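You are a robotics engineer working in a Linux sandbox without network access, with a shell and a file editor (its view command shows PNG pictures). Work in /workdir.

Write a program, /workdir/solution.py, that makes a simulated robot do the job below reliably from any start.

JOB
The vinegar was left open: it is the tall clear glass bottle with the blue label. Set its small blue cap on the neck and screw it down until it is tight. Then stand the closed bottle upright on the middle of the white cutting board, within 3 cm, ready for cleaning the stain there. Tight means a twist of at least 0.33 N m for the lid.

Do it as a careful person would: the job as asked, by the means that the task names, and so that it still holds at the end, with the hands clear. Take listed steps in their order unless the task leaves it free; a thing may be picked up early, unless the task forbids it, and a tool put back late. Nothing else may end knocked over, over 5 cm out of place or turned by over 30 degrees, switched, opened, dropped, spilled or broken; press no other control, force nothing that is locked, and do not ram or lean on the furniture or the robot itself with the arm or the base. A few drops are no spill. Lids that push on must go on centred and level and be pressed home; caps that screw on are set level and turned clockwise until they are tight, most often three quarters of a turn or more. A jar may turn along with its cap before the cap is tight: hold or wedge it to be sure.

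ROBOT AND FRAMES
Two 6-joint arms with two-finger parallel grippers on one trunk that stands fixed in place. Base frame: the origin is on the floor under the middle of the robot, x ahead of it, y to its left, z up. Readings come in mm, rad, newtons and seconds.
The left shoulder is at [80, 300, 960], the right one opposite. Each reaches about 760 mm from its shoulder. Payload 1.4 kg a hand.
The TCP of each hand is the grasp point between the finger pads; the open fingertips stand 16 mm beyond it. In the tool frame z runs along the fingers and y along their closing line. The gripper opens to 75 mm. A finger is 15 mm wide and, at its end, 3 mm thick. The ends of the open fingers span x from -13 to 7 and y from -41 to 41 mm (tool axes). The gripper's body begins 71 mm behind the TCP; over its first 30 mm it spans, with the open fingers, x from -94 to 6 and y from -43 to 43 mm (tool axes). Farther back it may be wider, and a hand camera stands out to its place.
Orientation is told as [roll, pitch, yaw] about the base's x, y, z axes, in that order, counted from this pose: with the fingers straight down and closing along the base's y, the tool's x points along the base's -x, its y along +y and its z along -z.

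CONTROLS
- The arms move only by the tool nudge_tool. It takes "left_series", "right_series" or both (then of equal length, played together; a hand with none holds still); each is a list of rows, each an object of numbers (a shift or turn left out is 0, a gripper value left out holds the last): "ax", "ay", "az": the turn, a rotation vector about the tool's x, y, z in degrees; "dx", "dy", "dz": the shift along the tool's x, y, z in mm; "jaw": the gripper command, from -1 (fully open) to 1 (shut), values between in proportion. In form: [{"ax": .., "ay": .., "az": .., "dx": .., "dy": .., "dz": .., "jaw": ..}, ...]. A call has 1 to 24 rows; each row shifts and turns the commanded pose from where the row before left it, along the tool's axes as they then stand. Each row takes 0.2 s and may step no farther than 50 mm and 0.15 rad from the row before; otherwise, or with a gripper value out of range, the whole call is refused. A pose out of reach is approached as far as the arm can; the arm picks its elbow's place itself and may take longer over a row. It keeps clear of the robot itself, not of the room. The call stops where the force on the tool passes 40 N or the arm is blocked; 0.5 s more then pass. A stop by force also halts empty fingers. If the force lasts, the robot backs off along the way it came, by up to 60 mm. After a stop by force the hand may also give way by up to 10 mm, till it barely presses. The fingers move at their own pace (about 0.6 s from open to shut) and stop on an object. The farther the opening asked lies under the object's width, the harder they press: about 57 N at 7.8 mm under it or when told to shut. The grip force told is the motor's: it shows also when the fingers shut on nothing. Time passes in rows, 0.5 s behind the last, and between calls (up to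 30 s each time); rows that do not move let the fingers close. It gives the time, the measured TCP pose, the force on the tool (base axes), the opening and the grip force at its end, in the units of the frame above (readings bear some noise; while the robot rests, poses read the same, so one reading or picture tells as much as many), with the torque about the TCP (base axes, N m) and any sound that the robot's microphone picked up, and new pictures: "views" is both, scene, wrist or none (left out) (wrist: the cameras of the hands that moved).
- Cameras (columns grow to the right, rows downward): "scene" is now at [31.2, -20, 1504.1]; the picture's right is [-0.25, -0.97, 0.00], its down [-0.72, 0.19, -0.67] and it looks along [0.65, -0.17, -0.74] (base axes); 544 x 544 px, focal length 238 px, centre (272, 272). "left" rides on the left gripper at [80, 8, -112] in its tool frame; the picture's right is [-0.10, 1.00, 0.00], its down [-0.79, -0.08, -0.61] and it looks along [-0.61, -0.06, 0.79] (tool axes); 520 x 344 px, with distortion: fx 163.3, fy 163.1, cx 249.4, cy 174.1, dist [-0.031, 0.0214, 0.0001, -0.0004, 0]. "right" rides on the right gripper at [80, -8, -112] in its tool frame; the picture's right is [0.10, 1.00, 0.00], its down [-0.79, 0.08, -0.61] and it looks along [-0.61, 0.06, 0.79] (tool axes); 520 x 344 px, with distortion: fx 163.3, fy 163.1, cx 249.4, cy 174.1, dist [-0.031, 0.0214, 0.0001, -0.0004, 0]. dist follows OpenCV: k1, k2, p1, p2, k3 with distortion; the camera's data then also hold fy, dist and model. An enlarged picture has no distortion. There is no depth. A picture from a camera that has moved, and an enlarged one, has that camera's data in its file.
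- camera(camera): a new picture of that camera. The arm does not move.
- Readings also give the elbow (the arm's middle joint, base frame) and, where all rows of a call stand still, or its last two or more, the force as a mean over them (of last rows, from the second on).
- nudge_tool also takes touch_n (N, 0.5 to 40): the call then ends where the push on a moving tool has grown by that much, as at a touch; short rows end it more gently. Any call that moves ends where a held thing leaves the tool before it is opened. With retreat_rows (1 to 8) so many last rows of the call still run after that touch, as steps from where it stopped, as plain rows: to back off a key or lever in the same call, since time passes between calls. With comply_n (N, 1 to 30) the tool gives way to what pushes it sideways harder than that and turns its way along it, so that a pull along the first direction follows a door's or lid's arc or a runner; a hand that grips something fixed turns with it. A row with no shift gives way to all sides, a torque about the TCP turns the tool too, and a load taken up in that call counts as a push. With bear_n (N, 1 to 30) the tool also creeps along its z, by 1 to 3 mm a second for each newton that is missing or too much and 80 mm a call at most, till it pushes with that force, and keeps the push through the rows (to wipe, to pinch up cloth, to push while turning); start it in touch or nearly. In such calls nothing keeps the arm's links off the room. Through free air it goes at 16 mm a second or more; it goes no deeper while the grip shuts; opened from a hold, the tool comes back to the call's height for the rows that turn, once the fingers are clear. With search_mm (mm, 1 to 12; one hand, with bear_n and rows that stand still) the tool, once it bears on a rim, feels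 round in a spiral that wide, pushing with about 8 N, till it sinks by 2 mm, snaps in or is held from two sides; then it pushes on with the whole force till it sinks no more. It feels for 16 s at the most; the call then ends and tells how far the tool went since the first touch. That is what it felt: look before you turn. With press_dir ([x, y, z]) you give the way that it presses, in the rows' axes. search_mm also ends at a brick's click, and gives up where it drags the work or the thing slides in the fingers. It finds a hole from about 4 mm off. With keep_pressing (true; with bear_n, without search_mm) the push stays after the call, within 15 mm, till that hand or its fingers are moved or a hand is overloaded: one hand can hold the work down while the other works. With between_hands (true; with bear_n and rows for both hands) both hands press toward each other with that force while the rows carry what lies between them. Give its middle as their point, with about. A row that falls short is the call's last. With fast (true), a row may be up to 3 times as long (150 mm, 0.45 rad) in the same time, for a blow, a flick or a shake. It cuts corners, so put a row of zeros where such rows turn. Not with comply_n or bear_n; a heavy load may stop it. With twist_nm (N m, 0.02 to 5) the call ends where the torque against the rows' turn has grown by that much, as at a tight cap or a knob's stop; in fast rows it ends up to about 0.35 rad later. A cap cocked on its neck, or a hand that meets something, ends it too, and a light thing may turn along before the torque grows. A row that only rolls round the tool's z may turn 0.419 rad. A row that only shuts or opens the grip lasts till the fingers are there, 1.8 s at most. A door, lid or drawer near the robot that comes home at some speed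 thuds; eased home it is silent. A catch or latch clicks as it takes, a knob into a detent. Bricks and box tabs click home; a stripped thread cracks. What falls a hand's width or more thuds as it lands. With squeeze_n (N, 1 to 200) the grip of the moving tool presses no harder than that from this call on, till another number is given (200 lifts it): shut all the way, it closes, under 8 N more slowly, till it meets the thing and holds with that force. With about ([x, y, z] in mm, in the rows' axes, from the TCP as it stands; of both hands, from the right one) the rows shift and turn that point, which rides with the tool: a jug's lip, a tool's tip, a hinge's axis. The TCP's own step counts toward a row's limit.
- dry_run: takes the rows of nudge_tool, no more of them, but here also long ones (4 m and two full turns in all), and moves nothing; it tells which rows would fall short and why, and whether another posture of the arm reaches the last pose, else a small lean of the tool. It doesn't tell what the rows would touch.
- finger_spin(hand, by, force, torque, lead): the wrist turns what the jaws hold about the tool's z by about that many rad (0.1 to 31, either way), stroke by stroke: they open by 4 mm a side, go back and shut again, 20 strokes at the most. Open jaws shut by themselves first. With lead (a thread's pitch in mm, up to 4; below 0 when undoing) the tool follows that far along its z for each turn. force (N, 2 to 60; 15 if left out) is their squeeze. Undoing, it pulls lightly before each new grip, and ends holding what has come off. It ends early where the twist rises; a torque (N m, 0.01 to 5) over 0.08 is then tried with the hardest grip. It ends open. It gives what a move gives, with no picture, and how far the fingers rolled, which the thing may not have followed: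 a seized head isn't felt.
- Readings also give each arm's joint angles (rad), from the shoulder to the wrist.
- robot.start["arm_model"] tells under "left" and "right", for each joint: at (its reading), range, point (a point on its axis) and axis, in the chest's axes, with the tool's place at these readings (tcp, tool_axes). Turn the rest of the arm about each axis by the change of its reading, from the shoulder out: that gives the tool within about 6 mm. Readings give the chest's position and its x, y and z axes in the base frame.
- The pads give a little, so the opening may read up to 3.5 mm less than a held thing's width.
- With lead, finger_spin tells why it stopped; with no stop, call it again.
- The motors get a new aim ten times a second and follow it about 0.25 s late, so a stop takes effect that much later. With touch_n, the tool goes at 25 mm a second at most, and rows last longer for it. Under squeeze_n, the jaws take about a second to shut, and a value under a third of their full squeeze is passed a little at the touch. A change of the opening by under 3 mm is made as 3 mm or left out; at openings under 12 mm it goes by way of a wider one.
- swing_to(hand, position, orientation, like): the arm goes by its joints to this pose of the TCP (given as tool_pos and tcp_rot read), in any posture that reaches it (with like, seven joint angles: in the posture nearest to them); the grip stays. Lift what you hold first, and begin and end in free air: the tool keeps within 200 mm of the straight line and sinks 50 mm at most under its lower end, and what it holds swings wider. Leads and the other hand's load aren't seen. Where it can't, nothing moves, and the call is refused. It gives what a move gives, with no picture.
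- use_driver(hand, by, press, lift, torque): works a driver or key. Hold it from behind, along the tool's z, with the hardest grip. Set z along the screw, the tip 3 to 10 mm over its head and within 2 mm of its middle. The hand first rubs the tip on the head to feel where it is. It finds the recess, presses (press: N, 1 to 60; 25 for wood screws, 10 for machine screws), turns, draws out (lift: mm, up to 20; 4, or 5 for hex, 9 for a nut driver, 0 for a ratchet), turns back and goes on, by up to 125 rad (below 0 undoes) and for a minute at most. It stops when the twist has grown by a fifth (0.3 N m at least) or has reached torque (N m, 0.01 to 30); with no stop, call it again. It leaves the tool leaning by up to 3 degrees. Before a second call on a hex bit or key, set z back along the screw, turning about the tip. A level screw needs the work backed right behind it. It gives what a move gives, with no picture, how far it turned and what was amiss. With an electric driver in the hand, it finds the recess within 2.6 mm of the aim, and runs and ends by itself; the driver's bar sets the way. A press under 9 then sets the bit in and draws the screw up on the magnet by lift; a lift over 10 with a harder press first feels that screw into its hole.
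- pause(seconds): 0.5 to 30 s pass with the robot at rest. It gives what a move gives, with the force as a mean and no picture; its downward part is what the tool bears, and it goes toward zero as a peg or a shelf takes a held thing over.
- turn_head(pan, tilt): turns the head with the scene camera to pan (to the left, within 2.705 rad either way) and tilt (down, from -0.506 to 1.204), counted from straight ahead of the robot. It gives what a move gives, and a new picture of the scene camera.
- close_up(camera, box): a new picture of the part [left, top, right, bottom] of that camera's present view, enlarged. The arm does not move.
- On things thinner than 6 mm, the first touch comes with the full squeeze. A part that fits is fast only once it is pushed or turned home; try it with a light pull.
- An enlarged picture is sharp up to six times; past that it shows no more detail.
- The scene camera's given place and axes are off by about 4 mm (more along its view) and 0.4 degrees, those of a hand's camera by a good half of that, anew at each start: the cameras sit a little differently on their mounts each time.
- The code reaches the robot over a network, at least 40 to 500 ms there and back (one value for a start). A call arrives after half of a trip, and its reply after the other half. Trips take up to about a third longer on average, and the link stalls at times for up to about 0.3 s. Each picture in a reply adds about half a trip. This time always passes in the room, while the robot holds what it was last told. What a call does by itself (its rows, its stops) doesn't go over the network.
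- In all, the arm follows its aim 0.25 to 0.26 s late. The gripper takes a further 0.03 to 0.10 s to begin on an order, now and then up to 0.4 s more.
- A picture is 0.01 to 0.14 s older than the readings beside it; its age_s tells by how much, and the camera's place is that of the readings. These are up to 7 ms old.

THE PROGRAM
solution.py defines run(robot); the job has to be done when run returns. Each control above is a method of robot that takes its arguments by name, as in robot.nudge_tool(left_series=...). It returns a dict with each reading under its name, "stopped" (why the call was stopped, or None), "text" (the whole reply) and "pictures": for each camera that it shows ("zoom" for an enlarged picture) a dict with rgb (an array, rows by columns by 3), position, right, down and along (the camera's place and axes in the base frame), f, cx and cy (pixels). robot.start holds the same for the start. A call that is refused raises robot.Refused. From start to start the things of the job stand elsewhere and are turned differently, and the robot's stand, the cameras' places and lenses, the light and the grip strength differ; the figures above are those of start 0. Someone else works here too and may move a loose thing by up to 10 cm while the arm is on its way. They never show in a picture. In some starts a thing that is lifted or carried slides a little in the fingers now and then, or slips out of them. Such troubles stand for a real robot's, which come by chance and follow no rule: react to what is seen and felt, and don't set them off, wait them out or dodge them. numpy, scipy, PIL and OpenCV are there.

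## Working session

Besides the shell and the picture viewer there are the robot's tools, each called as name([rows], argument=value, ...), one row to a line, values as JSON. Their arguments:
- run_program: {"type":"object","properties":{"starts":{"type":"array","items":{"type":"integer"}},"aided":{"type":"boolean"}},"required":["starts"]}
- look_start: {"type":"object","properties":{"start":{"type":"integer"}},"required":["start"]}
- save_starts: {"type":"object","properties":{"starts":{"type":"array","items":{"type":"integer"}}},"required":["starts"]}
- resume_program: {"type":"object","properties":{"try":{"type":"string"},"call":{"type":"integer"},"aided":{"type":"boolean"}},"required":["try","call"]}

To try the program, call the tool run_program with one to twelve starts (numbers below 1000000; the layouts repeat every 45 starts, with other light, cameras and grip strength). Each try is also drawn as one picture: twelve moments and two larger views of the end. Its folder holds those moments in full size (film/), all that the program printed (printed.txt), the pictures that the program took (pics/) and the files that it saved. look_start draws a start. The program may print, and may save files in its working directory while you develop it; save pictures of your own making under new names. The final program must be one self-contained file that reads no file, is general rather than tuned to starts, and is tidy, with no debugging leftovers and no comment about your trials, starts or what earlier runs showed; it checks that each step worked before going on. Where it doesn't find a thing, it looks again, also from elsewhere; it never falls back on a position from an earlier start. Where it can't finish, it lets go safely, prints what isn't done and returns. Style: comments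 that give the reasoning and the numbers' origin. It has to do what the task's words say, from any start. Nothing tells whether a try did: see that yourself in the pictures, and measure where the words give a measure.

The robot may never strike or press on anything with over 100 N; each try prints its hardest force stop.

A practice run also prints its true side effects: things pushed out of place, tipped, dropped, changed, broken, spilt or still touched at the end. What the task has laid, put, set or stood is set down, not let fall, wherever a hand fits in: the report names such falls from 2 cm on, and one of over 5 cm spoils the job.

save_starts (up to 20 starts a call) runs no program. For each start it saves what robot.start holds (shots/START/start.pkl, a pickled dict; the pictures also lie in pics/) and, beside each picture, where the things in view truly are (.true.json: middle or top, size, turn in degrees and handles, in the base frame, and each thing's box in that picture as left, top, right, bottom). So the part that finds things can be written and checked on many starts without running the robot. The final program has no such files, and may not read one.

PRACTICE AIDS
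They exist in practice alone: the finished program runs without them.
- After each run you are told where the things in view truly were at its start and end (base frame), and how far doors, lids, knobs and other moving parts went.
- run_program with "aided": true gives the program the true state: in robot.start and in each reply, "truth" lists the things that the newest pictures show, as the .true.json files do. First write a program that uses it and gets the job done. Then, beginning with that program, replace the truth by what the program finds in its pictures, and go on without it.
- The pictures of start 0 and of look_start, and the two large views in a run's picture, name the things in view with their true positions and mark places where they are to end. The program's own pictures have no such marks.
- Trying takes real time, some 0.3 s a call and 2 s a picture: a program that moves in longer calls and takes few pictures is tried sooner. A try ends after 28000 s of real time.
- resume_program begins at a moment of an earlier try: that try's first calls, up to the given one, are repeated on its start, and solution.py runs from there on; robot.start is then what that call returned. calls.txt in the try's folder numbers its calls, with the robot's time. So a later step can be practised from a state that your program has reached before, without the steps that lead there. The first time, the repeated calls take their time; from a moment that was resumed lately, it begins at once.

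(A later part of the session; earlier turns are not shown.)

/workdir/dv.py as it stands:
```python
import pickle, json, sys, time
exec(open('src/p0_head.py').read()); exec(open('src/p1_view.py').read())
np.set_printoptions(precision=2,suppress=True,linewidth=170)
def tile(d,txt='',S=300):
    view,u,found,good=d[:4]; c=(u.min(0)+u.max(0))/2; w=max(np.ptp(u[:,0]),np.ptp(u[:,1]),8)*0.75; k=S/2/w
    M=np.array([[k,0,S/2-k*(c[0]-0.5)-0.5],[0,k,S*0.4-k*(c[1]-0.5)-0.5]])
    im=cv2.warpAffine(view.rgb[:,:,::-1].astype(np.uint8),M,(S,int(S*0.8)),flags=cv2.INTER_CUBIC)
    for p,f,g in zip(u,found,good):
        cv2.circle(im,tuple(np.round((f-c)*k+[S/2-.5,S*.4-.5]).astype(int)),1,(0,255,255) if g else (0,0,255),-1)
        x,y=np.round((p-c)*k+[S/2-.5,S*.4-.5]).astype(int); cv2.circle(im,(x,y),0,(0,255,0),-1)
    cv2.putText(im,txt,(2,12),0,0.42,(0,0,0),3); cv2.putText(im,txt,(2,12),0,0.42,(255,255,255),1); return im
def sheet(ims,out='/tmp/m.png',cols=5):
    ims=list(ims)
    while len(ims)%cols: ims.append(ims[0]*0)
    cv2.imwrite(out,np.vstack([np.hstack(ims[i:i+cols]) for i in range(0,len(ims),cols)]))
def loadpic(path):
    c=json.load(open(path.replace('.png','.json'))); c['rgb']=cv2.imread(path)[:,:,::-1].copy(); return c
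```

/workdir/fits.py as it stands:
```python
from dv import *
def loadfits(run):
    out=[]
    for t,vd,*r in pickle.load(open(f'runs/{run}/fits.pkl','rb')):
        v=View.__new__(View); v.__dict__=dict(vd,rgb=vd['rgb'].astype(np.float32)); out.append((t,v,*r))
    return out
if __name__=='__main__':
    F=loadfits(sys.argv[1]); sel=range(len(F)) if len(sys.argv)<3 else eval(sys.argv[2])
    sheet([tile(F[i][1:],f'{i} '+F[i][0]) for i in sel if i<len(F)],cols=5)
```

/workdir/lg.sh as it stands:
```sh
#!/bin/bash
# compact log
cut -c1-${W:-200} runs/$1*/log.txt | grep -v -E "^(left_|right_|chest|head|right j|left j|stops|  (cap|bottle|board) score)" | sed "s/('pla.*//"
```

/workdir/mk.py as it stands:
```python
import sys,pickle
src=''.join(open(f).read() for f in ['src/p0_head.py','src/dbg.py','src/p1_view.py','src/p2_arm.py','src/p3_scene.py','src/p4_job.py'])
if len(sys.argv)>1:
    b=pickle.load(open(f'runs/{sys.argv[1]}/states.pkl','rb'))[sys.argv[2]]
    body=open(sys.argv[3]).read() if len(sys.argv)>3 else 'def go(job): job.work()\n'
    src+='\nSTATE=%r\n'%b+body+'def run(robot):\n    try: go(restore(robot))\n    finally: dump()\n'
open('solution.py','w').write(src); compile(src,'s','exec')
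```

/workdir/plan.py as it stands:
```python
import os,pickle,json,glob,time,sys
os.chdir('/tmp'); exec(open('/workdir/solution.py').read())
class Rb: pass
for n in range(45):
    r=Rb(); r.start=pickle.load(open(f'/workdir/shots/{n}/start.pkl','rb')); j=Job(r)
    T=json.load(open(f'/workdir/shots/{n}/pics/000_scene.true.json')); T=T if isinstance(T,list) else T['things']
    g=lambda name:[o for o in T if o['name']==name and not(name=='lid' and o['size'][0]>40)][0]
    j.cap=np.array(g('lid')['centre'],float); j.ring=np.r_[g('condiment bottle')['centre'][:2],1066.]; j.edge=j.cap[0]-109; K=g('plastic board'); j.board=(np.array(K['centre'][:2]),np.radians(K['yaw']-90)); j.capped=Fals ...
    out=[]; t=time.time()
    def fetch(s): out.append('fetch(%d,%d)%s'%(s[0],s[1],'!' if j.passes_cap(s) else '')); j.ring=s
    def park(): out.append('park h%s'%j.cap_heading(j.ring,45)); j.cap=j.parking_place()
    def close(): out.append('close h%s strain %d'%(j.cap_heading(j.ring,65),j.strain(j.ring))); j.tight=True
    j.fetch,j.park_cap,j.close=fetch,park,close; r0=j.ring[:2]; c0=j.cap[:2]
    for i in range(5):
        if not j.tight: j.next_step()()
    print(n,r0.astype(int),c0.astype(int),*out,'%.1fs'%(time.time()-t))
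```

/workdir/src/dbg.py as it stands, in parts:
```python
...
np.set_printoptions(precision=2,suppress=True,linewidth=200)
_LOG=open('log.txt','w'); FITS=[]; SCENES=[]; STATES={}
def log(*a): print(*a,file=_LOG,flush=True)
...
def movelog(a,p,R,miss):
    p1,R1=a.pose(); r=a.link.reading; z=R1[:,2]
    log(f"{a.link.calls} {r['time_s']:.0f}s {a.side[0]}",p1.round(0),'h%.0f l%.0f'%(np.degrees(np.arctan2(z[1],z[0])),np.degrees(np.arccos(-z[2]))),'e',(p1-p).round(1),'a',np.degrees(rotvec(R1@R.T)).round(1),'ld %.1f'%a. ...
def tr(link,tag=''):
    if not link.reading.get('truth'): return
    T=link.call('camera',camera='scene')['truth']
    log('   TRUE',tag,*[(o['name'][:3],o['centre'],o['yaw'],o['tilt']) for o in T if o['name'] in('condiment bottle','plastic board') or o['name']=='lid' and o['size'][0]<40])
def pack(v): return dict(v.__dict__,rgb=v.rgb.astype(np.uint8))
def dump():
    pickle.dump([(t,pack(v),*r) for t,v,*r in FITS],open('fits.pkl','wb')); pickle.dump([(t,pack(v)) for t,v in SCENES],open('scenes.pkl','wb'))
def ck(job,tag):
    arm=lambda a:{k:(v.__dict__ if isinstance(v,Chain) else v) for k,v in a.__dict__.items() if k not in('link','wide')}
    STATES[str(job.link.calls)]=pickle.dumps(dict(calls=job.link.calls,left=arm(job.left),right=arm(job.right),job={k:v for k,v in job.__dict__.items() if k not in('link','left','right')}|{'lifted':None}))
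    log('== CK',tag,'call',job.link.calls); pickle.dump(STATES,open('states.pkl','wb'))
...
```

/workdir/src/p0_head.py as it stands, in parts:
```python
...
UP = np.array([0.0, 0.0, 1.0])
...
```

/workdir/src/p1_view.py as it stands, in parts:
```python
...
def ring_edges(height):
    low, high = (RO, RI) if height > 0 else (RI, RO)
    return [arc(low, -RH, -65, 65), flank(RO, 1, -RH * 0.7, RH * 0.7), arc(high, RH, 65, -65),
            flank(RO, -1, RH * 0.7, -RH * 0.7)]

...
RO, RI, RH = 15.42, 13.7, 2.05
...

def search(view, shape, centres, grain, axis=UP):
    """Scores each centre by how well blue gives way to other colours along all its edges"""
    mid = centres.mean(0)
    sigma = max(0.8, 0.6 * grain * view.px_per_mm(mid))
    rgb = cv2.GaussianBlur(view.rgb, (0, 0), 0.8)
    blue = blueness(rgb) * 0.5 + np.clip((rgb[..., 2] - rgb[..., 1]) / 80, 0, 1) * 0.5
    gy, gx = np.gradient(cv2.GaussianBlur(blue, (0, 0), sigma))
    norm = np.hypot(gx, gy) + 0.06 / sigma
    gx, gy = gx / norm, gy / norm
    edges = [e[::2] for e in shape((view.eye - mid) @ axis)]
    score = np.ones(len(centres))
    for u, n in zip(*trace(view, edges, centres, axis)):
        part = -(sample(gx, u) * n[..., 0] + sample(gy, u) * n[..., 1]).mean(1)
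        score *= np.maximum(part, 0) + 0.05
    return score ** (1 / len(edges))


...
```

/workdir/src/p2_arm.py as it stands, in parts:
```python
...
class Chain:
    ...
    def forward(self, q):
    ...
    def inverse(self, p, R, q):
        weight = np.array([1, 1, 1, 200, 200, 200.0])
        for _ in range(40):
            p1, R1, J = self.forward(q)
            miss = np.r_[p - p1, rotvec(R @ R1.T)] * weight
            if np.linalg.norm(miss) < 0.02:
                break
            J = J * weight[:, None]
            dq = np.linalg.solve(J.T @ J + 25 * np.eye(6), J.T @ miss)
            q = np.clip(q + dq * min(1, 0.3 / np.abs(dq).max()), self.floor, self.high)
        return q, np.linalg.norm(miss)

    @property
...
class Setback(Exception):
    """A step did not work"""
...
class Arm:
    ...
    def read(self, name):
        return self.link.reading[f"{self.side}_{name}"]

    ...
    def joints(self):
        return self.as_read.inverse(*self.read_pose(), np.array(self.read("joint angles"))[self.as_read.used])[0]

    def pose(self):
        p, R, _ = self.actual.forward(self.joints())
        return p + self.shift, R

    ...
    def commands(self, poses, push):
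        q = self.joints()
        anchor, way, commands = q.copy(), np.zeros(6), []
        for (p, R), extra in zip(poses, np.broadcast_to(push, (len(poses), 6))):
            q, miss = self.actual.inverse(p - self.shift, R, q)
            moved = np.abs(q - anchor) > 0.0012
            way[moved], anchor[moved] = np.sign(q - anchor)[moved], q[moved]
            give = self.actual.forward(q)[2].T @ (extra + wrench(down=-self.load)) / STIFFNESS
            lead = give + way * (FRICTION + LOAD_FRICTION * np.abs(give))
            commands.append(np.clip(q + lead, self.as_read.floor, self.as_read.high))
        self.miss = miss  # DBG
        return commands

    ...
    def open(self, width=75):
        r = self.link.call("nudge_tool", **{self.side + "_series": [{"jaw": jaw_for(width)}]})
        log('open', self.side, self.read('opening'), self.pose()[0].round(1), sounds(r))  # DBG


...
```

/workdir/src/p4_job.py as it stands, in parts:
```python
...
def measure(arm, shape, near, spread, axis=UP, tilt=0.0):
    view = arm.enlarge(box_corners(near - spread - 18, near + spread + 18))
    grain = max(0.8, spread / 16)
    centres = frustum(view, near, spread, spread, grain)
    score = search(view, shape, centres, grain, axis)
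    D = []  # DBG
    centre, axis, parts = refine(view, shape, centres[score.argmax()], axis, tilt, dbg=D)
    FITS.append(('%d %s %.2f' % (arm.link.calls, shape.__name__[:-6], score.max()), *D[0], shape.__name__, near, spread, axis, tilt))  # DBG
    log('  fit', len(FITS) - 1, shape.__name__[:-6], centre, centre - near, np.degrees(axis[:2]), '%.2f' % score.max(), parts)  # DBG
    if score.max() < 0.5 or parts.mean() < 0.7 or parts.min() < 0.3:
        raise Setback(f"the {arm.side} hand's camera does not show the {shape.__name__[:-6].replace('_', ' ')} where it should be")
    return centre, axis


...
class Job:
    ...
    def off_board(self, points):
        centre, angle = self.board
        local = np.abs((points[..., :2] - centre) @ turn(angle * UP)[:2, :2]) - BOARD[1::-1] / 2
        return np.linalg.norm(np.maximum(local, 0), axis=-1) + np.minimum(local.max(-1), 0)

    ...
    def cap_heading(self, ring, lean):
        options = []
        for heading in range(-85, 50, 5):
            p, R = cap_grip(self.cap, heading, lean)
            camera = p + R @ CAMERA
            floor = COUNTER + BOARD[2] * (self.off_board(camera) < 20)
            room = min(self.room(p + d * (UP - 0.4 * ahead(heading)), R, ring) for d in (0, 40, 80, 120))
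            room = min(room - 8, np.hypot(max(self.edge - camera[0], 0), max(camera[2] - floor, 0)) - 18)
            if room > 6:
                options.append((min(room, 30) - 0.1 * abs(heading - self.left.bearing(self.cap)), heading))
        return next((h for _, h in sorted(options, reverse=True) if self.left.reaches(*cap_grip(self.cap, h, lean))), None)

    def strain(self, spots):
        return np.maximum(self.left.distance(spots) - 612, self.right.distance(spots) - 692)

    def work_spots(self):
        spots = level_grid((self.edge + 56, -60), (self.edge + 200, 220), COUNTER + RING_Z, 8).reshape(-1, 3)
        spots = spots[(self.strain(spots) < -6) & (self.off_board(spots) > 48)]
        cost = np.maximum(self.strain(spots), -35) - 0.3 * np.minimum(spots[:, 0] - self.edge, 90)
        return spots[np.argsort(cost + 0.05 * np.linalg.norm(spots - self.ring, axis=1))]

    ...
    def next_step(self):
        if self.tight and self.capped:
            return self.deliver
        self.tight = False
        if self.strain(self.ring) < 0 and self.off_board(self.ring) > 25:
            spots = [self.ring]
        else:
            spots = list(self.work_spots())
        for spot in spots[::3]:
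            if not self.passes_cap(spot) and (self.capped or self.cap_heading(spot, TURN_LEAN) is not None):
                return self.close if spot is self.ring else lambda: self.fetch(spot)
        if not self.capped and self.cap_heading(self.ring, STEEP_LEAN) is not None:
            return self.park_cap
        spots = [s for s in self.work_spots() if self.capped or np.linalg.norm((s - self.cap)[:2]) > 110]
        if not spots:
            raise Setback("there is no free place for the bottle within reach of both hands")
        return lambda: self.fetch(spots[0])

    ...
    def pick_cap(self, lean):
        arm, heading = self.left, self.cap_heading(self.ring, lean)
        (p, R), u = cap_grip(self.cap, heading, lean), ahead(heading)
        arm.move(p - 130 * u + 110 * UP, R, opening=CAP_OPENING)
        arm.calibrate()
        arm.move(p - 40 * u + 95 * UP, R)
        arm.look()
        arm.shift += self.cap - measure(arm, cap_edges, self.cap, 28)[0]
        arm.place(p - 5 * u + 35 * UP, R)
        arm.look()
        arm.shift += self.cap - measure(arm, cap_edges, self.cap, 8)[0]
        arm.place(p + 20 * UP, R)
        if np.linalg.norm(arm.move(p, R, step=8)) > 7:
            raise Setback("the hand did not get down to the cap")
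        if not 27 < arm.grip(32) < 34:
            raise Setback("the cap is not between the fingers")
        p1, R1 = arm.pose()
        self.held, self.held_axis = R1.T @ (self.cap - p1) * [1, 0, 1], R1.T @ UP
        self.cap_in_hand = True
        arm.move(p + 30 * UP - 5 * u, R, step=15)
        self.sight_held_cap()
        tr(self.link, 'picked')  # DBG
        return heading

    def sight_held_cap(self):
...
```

View /tmp/m.png

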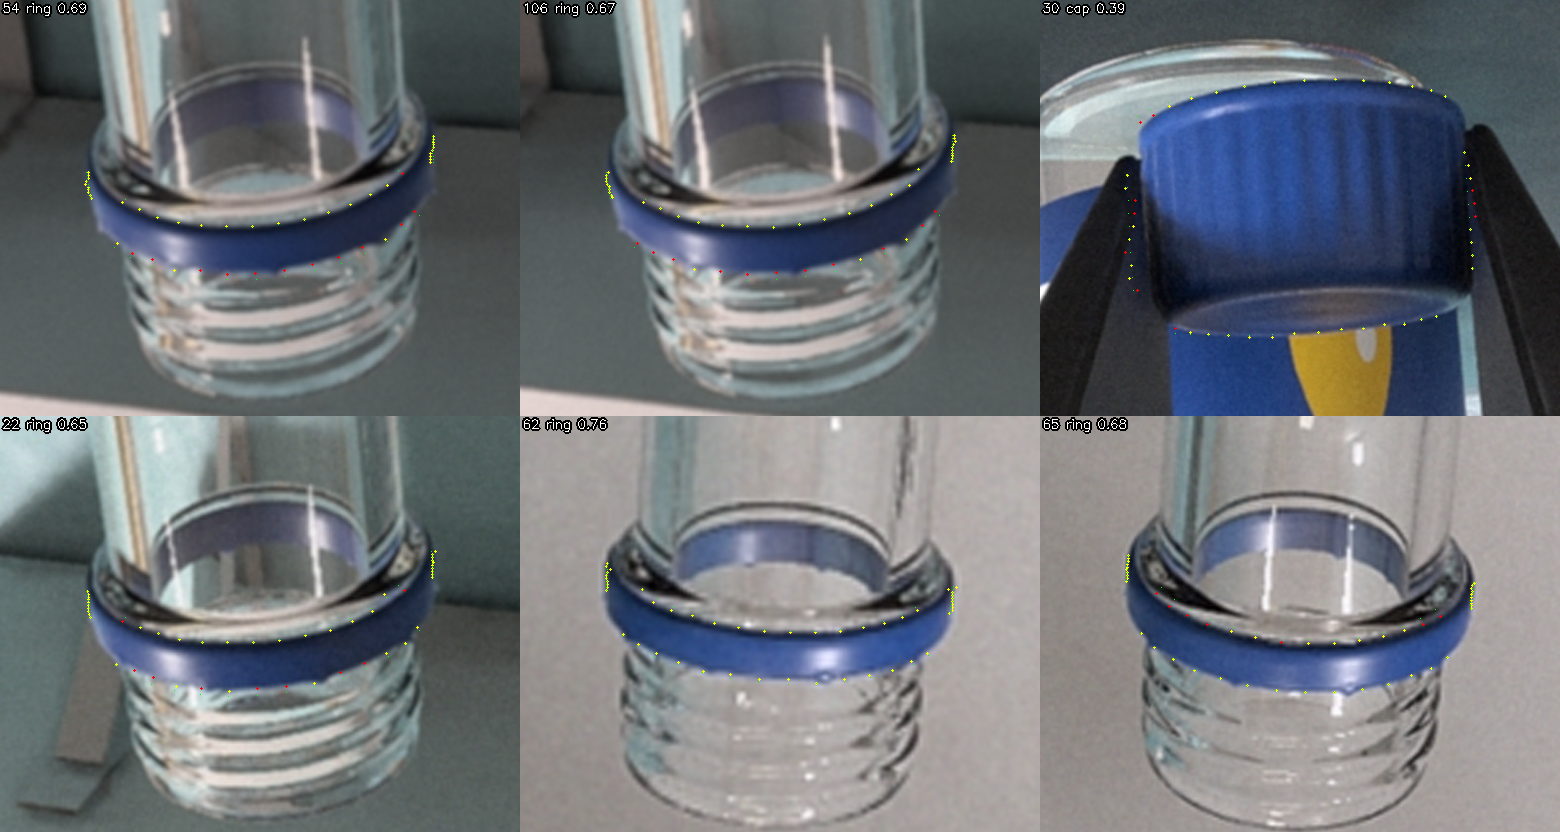

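```bash
cd /workdir && python3 - <<'E'
s=open('src/p1_view.py').read()
s=s.replace("low, high = (RO, RI) if height > 0 else (RI, RO)","low, high = (RO, RI) if height > 0 else (14.6, RO)")
s=s.replace("def search(view, shape, centres, grain, axis=UP):","def search(view, shape, centres, grain, axis=UP, floor=0.0):").replace("np.maximum(part, 0) + 0.05","np.maximum(part, floor) + 0.05")
open('src/p1_view.py','w').write(s)
s=open('src/p2_arm.py').read()
s=s.replace('''            dq = np.linalg.solve(J.T @ J + 25 * np.eye(6), J.T @ miss)
''','''            dq = np.linalg.solve(J.T @ J + 25 * np.eye(6), J.T @ miss)
            J = J * ~((q <= self.floor) & (dq < 0) | (q >= self.high) & (dq > 0))
            dq = np.linalg.solve(J.T @ J + 25 * np.eye(6), J.T @ miss)
''')
s=s.replace('''            moved = np.abs(q - anchor)''','''            if miss > 12:
                raise Setback(f"the {self.side} hand cannot reach {p.round()}")
            moved = np.abs(q - anchor)''')
s=s.replace("        self.miss = miss  # DBG\n","        self.miss = miss; self.rec = dict(side=self.side, q0=self.joints(), goal=q, way=way, n=len(poses), push=np.abs(push).max(), load=self.load, cmd=commands[-1], call=self.link.calls + 1, o=self.read('opening'))  # DBG\n")
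open('src/p2_arm.py','w').write(s)
s=open('src/dbg.py').read()
s=s.replace("STATES={}","STATES={}; MOVES=[]").replace("    p1,R1=a.pose(); r=a.link.reading;","    MOVES.append(dict(a.rec,q=a.joints(),J=a.as_read.forward(a.joints())[2],p=p))\n    p1,R1=a.pose(); r=a.link.reading;").replace("def dump():\n","def dump():\n    pickle.dump(MOVES,open('moves.pkl','wb'))\n")
s=s.replace("not in('link','wide')","not in('link','wide','rec')")
open('src/dbg.py','w').write(s)
s=open('src/p4_job.py').read()
s=s.replace("score = search(view, shape, centres, grain, axis)","score = search(view, shape, centres, grain, axis, 0.15)")
s=s.replace("for heading in range(-85, 50, 5):","for heading in range(-45, 50, 5):")
s=s.replace('''        if self.strain(self.ring) < 0 and self.off_board(self.ring) > 25:
            spots = [self.ring]
        else:
            spots = list(self.work_spots())
        for spot in spots[::3]:
''','''        spots = list(self.work_spots()[::3])
        if self.strain(self.ring) < 0 and self.off_board(self.ring) > 25:
            spots.insert(0, self.ring)
        for spot in spots:
''')
s=s.replace('''        self.sight_held_cap()
        tr(self.link, 'picked')''','''        if arm.read("opening") < 27:
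            raise Setback("the cap slipped out")
        tr(self.link, 'picked')''')
open('src/p4_job.py','w').write(s)
E
python3 mk.py; python3 plan.py | grep -E "^(15|34|5|24|31|1|4) "
```

```text
1 [546  32] [570 180] close h0 strain -57 0.0s
4 [540  31] [570 130] close h-10 strain -61 0.0s
5 [666  70] [670 180] park h-20 fetch(617,84) close h-5 strain -14 0.0s
15 [534 102] [570 180] fetch(557,84) close h-5 strain -64 0.0s
24 [749  60] [670 130] park h-10 fetch(617,84) close h-5 strain -14 0.0s
31 [696 150] [620 180] park h-10 fetch(567,124) close h0 strain -31 0.0s
34 [552 111] [570 180] fetch(557,92) close h-10 strain -59 0.0s
```

run_program(starts=[24,34,1,3,5,7,8,9], aided=true)

```text
start 24: the program ran to its end; ended at 314 s after 267 calls; force stops 0; side effects: none; picture: runs/029_start24/film.png
truly, at the start (base frame, mm): condiment bottle middle [749.0, 60.0, 966.0], turned 68.0 degrees; board top [709.0, -296.0, 861.0], turned -94.0 degrees; plastic board middle [709.0, -296.0, 855.0], turned -94.0 degrees; lid middle [670.0, 130.0, 859.0], turned -90.0 degrees
truly, at the end (base frame, mm): condiment bottle middle [717.0, -294.0, 977.0], turned 25.0 degrees; board top [709.0, -296.0, 861.0], turned -94.0 degrees
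truly, parts that move: kettle switch turns from 0 (shut) to 14 (open) degrees: 0 at the start, 0 to 0 on the way, 0 at the end; right pot cupboard door turns from 0 (shut) to 108 (open) degrees: 0 at the start, 0 to 0 on the way, 0 at the end; left pot cupboard door turns from 0 (shut) to 108 (open) degrees: 0 at the start, 0 to 0 on the way, 0 at the end; top drawer unit drawer slides from 0 (shut) to 663 (open) mm: 0 at the start, 0 to 0 on the way, 0 at the end; second drawer unit drawer slides from 0 (shut) to 663 (open) mm: 0 at the start, 0 to 0 on the way, 0 at the end
Done

start 34: the program ran to its end; ended at 296 s after 226 calls; force stops 0; side effects: none; picture: runs/029_start34/film.png
truly, at the start (base frame, mm): condiment bottle middle [552.0, 111.0, 966.0], turned 12.0 degrees; board top [574.0, -240.0, 861.0], turned -118.0 degrees; plastic board middle [574.0, -240.0, 855.0], turned -118.0 degrees; lid middle [570.0, 180.0, 859.0], turned -90.0 degrees; top drawer unit drawer middle [773.0, -340.0, 726.0], slid to 0.0 (shut 0.0, open 663.0); left pot cupboard door middle [489.0, 409.0, 460.0], turned to 0.0 degrees (shut 0.0, open 108.0)
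truly, at the end (base frame, mm): condiment bottle middle [575.0, -235.0, 977.0], turned -20.0 degrees; board top [574.0, -240.0, 861.0], turned -118.0 degrees; plastic board middle [574.0, -240.0, 855.0], turned -118.0 degrees; lid middle [575.0, -235.0, 1089.0], turned -39.0 degrees
truly, parts that move: top drawer unit drawer slides from 0 (shut) to 663 (open) mm: 0 at the start, 0 to 0 on the way, 0 at the end; left pot cupboard door turns from 0 (shut) to 108 (open) degrees: 0 at the start, 0 to 0 on the way, 0 at the end; kettle switch turns from 0 (shut) to 14 (open) degrees: 0 at the start, 0 to 0 on the way, 0 at the end; right pot cupboard door turns from 0 (shut) to 108 (open) degrees: 0 at the start, 0 to 0 on the way, 0 at the end; second drawer unit drawer slides from 0 (shut) to 663 (open) mm: 0 at the start, 0 to 0 on the way, 0 at the end
Done

start 1: the program ran to its end; ended at 124 s after 93 calls; force stops 0; side effects: vinegar bottle tipped; spilled 208 ml or g; something was spilt; picture: runs/029_start1/film.png
truly, at the start (base frame, mm): condiment bottle middle [546.0, 32.0, 966.0], turned -79.0 degrees; board top [588.0, -198.0, 861.0], turned -101.0 degrees; lid middle [570.0, 180.0, 859.0], turned -90.0 degrees; plastic board middle [588.0, -198.0, 855.0], turned -101.0 degrees; top drawer unit drawer middle [773.0, -340.0, 726.0], slid to 0.0 (shut 0.0, open 663.0)
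truly, at the end (base frame, mm): condiment bottle middle [538.0, 67.0, 882.0], turned -15.0 degrees; board top [590.0, -207.0, 861.0], turned -102.0 degrees; lid middle [543.0, 266.0, 859.0], turned -93.0 degrees
truly, parts that move: top drawer unit drawer slides from 0 (shut) to 663 (open) mm: 0 at the start, 0 to 0 on the way, 0 at the end; kettle switch turns from 0 (shut) to 14 (open) degrees: 0 at the start, 0 to 0 on the way, 0 at the end; right pot cupboard door turns from 0 (shut) to 108 (open) degrees: 0 at the start, 0 to 0 on the way, 0 at the end; left pot cupboard door turns from 0 (shut) to 108 (open) degrees: 0 at the start, 0 to 0 on the way, 0 at the end
Not done: ["the left hand's camera does not show the cap where it should be", 'the left hand cannot reach [ 375.  336. 1162.]', 'the left hand cannot reach [ 375.  336. 1163.]', 'the left hand cannot reach [ 378.  332. 1174.]']

start 3: the program crashed; ended at 84 s after 74 calls; force stops 0; side effects: none; picture: runs/029_start3/film.png
truly, at the start (base frame, mm): condiment bottle middle [718.0, 47.0, 966.0], turned -41.0 degrees; board top [678.0, -205.0, 861.0], turned -112.0 degrees; lid middle [670.0, 230.0, 859.0], turned -90.0 degrees; plastic board middle [678.0, -205.0, 855.0], turned -112.0 degrees
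truly, at the end (base frame, mm): condiment bottle middle [610.0, 78.0, 966.0], turned -89.0 degrees; plastic board middle [678.0, -205.0, 855.0], turned -112.0 degrees; lid middle [670.0, 230.0, 859.0], turned -90.0 degrees; mug middle [910.0, 30.0, 897.0], turned 110.0 degrees; lunch plate middle [950.0, -170.0, 862.0], turned -90.0 degrees
Traceback (most recent call last):
  File "solution.py", line 1035, in work
    self.next_step()()
    ~~~~~~~~~~~~~~~~^^
  File "solution.py", line 971, in close
    self.take_bottle(right, holds[0], BODY_LEAN, BODY_Z, 64)
    ~~~~~~~~~~~~~~~~^^^^^^^^^^^^^^^^^^^^^^^^^^^^^^^^^^^^^^^^
  File "solution.py", line 748, in take_bottle
    raise Setback("the hand did not get round the bottle")
<run_path>.Setback: the hand did not get round the bottle

During handling of the above exception, another exception occurred:

Traceback (most recent call last):
  File "solution.py", line 1051, in run
    job.work()
    ~~~~~~~~^^
  File "solution.py", line 1041, in work
    self.let_go()
    ~~~~~~~~~~~^^
  File "solution.py", line 1020, in let_go
    self.withdraw(arm)
    ~~~~~~~~~~~~~^^^^^
  File "solution.py", line 793, in withdraw
    arm.move(p + 140 * back + max(COUNTER + 140 - p[2], 8) * UP, R)
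    ~~~~~~~~^^^^^^^^^^^^^^^^^^^^^^^^^^^^^^^^^^^^^^^^^^^^^^^^^^^^^^^
  File "solution.py", line 455, in move
    self.follow(self.line(p, R, step), **options)
    ~~~~~~~~~~~^^^^^^^^^^^^^^^^^^^^^^^^^^^^^^^^^^
  File "solution.py", line 433, in follow
    self.send("nudge_tool", **{self.side + "_series": rows[i:i + 24]})
    ~~~~~~~~~^^^^^^^^^^^^^^^^^^^^^^^^^^^^^^^^^^^^^^^^^^^^^^^^^^^^^^^^^
  File "solution.py", line 418, in send
    raise Setback(f"the {self.side} hand was stopped: {stopped}")
<run_path>.Setback: the right hand was stopped: stopped in row 5 (right hand): the arm was blocked; the commanded pose is now the measured one

start 5: the program ran to its end; ended at 343 s after 288 calls; force stops 0; side effects: none; picture: runs/029_start5/film.png
truly, at the start (base frame, mm): condiment bottle middle [666.0, 70.0, 966.0], turned -1.0 degrees; board top [682.0, -170.0, 861.0], turned -96.0 degrees; lid middle [670.0, 180.0, 859.0], turned -90.0 degrees; plastic board middle [682.0, -170.0, 855.0], turned -96.0 degrees
truly, at the end (base frame, mm): condiment bottle middle [688.0, -171.0, 977.0], turned -26.0 degrees; board top [682.0, -170.0, 861.0], turned -96.0 degrees
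truly, parts that move: kettle switch turns from 0 (shut) to 14 (open) degrees: 0 at the start, 0 to 0 on the way, 0 at the end; right pot cupboard door turns from 0 (shut) to 108 (open) degrees: 0 at the start, 0 to 0 on the way, 0 at the end; left pot cupboard door turns from 0 (shut) to 108 (open) degrees: 0 at the start, 0 to 0 on the way, 0 at the end; top drawer unit drawer slides from 0 (shut) to 663 (open) mm: 0 at the start, 0 to 0 on the way, 0 at the end; second drawer unit drawer slides from 0 (shut) to 663 (open) mm: 0 at the start, 0 to 0 on the way, 0 at the end
Done

start 7: the program ran to its end; ended at 207 s after 145 calls; force stops 0; side effects: vinegar bottle tipped; spilled 211 ml or g; something was spilt; picture: runs/029_start7/film.png
truly, at the start (base frame, mm): condiment bottle middle [675.0, 30.0, 966.0], turned 140.0 degrees; board top [640.0, -180.0, 861.0], turned -90.0 degrees; lid middle [620.0, 180.0, 859.0], turned -90.0 degrees; plastic board middle [640.0, -180.0, 855.0], turned -90.0 degrees
truly, at the end (base frame, mm): condiment bottle middle [591.0, 124.0, 882.0], turned 167.0 degrees; board top [640.0, -180.0, 861.0], turned -90.0 degrees; lid middle [583.0, 271.0, 859.0], turned -83.0 degrees
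truly, parts that move: kettle switch turns from 0 (shut) to 14 (open) degrees: 0 at the start, 0 to 0 on the way, 0 at the end; right pot cupboard door turns from 0 (shut) to 108 (open) degrees: 0 at the start, 0 to 0 on the way, 0 at the end; left pot cupboard door turns from 0 (shut) to 108 (open) degrees: 0 at the start, 0 to 0 on the way, 0 at the end
Not done: ["the left hand's camera does not show the cap where it should be", 'the left hand cannot reach [ 428.  330. 1180.]', 'the left hand cannot reach [ 428.  330. 1180.]', 'the left hand cannot reach [ 428.  330. 1180.]']

start 8: the program crashed; ended at 139 s after 113 calls; force stops 1, the hardest at 40 N; side effects: vinegar bottle tipped; vinegar bottle is still touched; vinegar bottle/cap is still touched; picture: runs/029_start8/film.png
truly, at the start (base frame, mm): condiment bottle middle [692.0, 127.0, 966.0], turned -19.0 degrees; board top [605.0, -254.0, 861.0], turned -102.0 degrees; plastic board middle [605.0, -254.0, 855.0], turned -102.0 degrees; lid middle [620.0, 180.0, 859.0], turned -90.0 degrees
truly, at the end (base frame, mm): condiment bottle middle [593.0, 97.0, 930.0], turned -22.0 degrees; lid middle [617.0, 187.0, 1009.0], turned -88.0 degrees; mug middle [860.0, -20.0, 897.0], turned 110.0 degrees; plastic board middle [605.0, -254.0, 855.0], turned -102.0 degrees; teaspoon middle [940.0, 40.0, 857.0], turned -5.0 degrees; tumbler middle [1000.0, -30.0, 896.0], turned -90.0 degrees; lunch plate middle [900.0, -220.0, 862.0], turned -90.0 degrees; lid middle [1035.0, 90.0, 949.0], turned -70.0 degrees; kettle switch middle [1003.0, 343.0, 888.0], turned to 0.0 degrees (shut 0.0, open 14.0); emptied jam jar middle [1035.0, 90.0, 901.0], turned -70.0 degrees
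truly, parts that move: kettle switch turns from 0 (shut) to 14 (open) degrees: 0 at the start, 0 to 0 on the way, 0 at the end; right pot cupboard door turns from 0 (shut) to 108 (open) degrees: 0 at the start, 0 to 0 on the way, 0 at the end; left pot cupboard door turns from 0 (shut) to 108 (open) degrees: 0 at the start, 0 to 0 on the way, 0 at the end
Traceback (most recent call last):
  File "solution.py", line 1035, in work
    self.next_step()()
    ~~~~~~~~~~~~~~~~^^
  File "solution.py", line 991, in close
    self.seat_cap(heading)
    ~~~~~~~~~~~~~^^^^^^^^^
  File "solution.py", line 899, in seat_cap
    self.sight_held_cap()
    ~~~~~~~~~~~~~~~~~~~^^
  File "solution.py", line 848, in sight_held_cap
    centre, axis = measure(arm, cap_edges, p + R @ self.held, 6, R @ self.held_axis, 0.09)
                   ~~~~~~~^^^^^^^^^^^^^^^^^^^^^^^^^^^^^^^^^^^^^^^^^^^^^^^^^^^^^^^^^^^^^^^^
  File "solution.py", line 601, in measure
    raise Setback(f"the {arm.side} hand's camera does not show the {shape.__name__[:-6].replace('_', ' ')} where it should be")
<run_path>.Setback: the left hand's camera does not show the cap where it should be

During handling of the above exception, another exception occurred:

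Traceback (most recent call last):
  File "solution.py", line 1051, in run
    job.work()
    ~~~~~~~~^^
  File "solution.py", line 1041, in work
    self.let_go()
    ~~~~~~~~~~~^^
  File "solution.py", line 1016, in let_go
    self.put_cap(self.parking_place())
    ~~~~~~~~~~~~^^^^^^^^^^^^^^^^^^^^^^
  File "solution.py", line 862, in put_cap
    arm.move(*self.cap_pose(place + 25 * UP, heading, self.lean), step=25)
    ~~~~~~~~^^^^^^^^^^^^^^^^^^^^^^^^^^^^^^^^^^^^^^^^^^^^^^^^^^^^^^^^^^^^^^
  File "solution.py", line 455, in move
    self.follow(self.line(p, R, step), **options)
    ~~~~~~~~~~~^^^^^^^^^^^^^^^^^^^^^^^^^^^^^^^^^^
  File "solution.py", line 433, in follow
    self.send("nudge_tool", **{self.side + "_series": rows[i:i + 24]})
    ~~~~~~~~~^^^^^^^^^^^^^^^^^^^^^^^^^^^^^^^^^^^^^^^^^^^^^^^^^^^^^^^^^
  File "solution.py", line 418, in send
    raise Setback(f"the {self.side} hand was stopped: {stopped}")
<run_path>.Setback: the left hand was stopped: stopped in row 15 (right hand): the force on the tool passed its limit at 40 N (the readings are from after the stop); the commanded pose is now the measured one

start 9: the program ran to its end; ended at 273 s after 238 calls; force stops 0; side effects: none; picture: runs/029_start9/film.png
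truly, at the start (base frame, mm): condiment bottle middle [699.0, 90.0, 966.0], turned -79.0 degrees; board top [657.0, -203.0, 861.0], turned 99.0 degrees; lid middle [620.0, 180.0, 859.0], turned -90.0 degrees; plastic board middle [657.0, -203.0, 855.0], turned 99.0 degrees
truly, at the end (base frame, mm): condiment bottle middle [667.0, -204.0, 977.0], turned -118.0 degrees; board top [657.0, -203.0, 861.0], turned 99.0 degrees
truly, parts that move: kettle switch turns from 0 (shut) to 14 (open) degrees: 0 at the start, 0 to 0 on the way, 0 at the end; right pot cupboard door turns from 0 (shut) to 108 (open) degrees: 0 at the start, 0 to 0 on the way, 0 at the end; top drawer unit drawer slides from 0 (shut) to 663 (open) mm: 0 at the start, 0 to 0 on the way, 0 at the end; second drawer unit drawer slides from 0 (shut) to 663 (open) mm: 0 at the start, 0 to 0 on the way, 0 at the end
Done
```

```bash
cd /workdir && for s in 1 7 8; do echo "=== $s"; W=170 ./lg.sh 029_start$s/ | grep -B14 -A7 -m1 SETBACK; done; echo ==== 3;  W=170 ./lg.sh 029_start3/ | tail -n +15; cat > t2.py <<'E'
from fits import *
L=[]
for s in (1,7,8):
    F=loadfits(f'029_start{s}'); L+=F[-4:]
sheet([tile(f[1:],f[0],S=380) for f in L],cols=4)
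E
python3 t2.py
```

```text
=== 1
=== 7
=== 8
==== 3cut: 'runs/029_start1/*/log.txt': No such file or directory
cut: 'runs/029_start7/*/log.txt': No such file or directory
cut: 'runs/029_start8/*/log.txt': No such file or directory
cut: 'runs/029_start3/*/log.txt': No such file or directory
```

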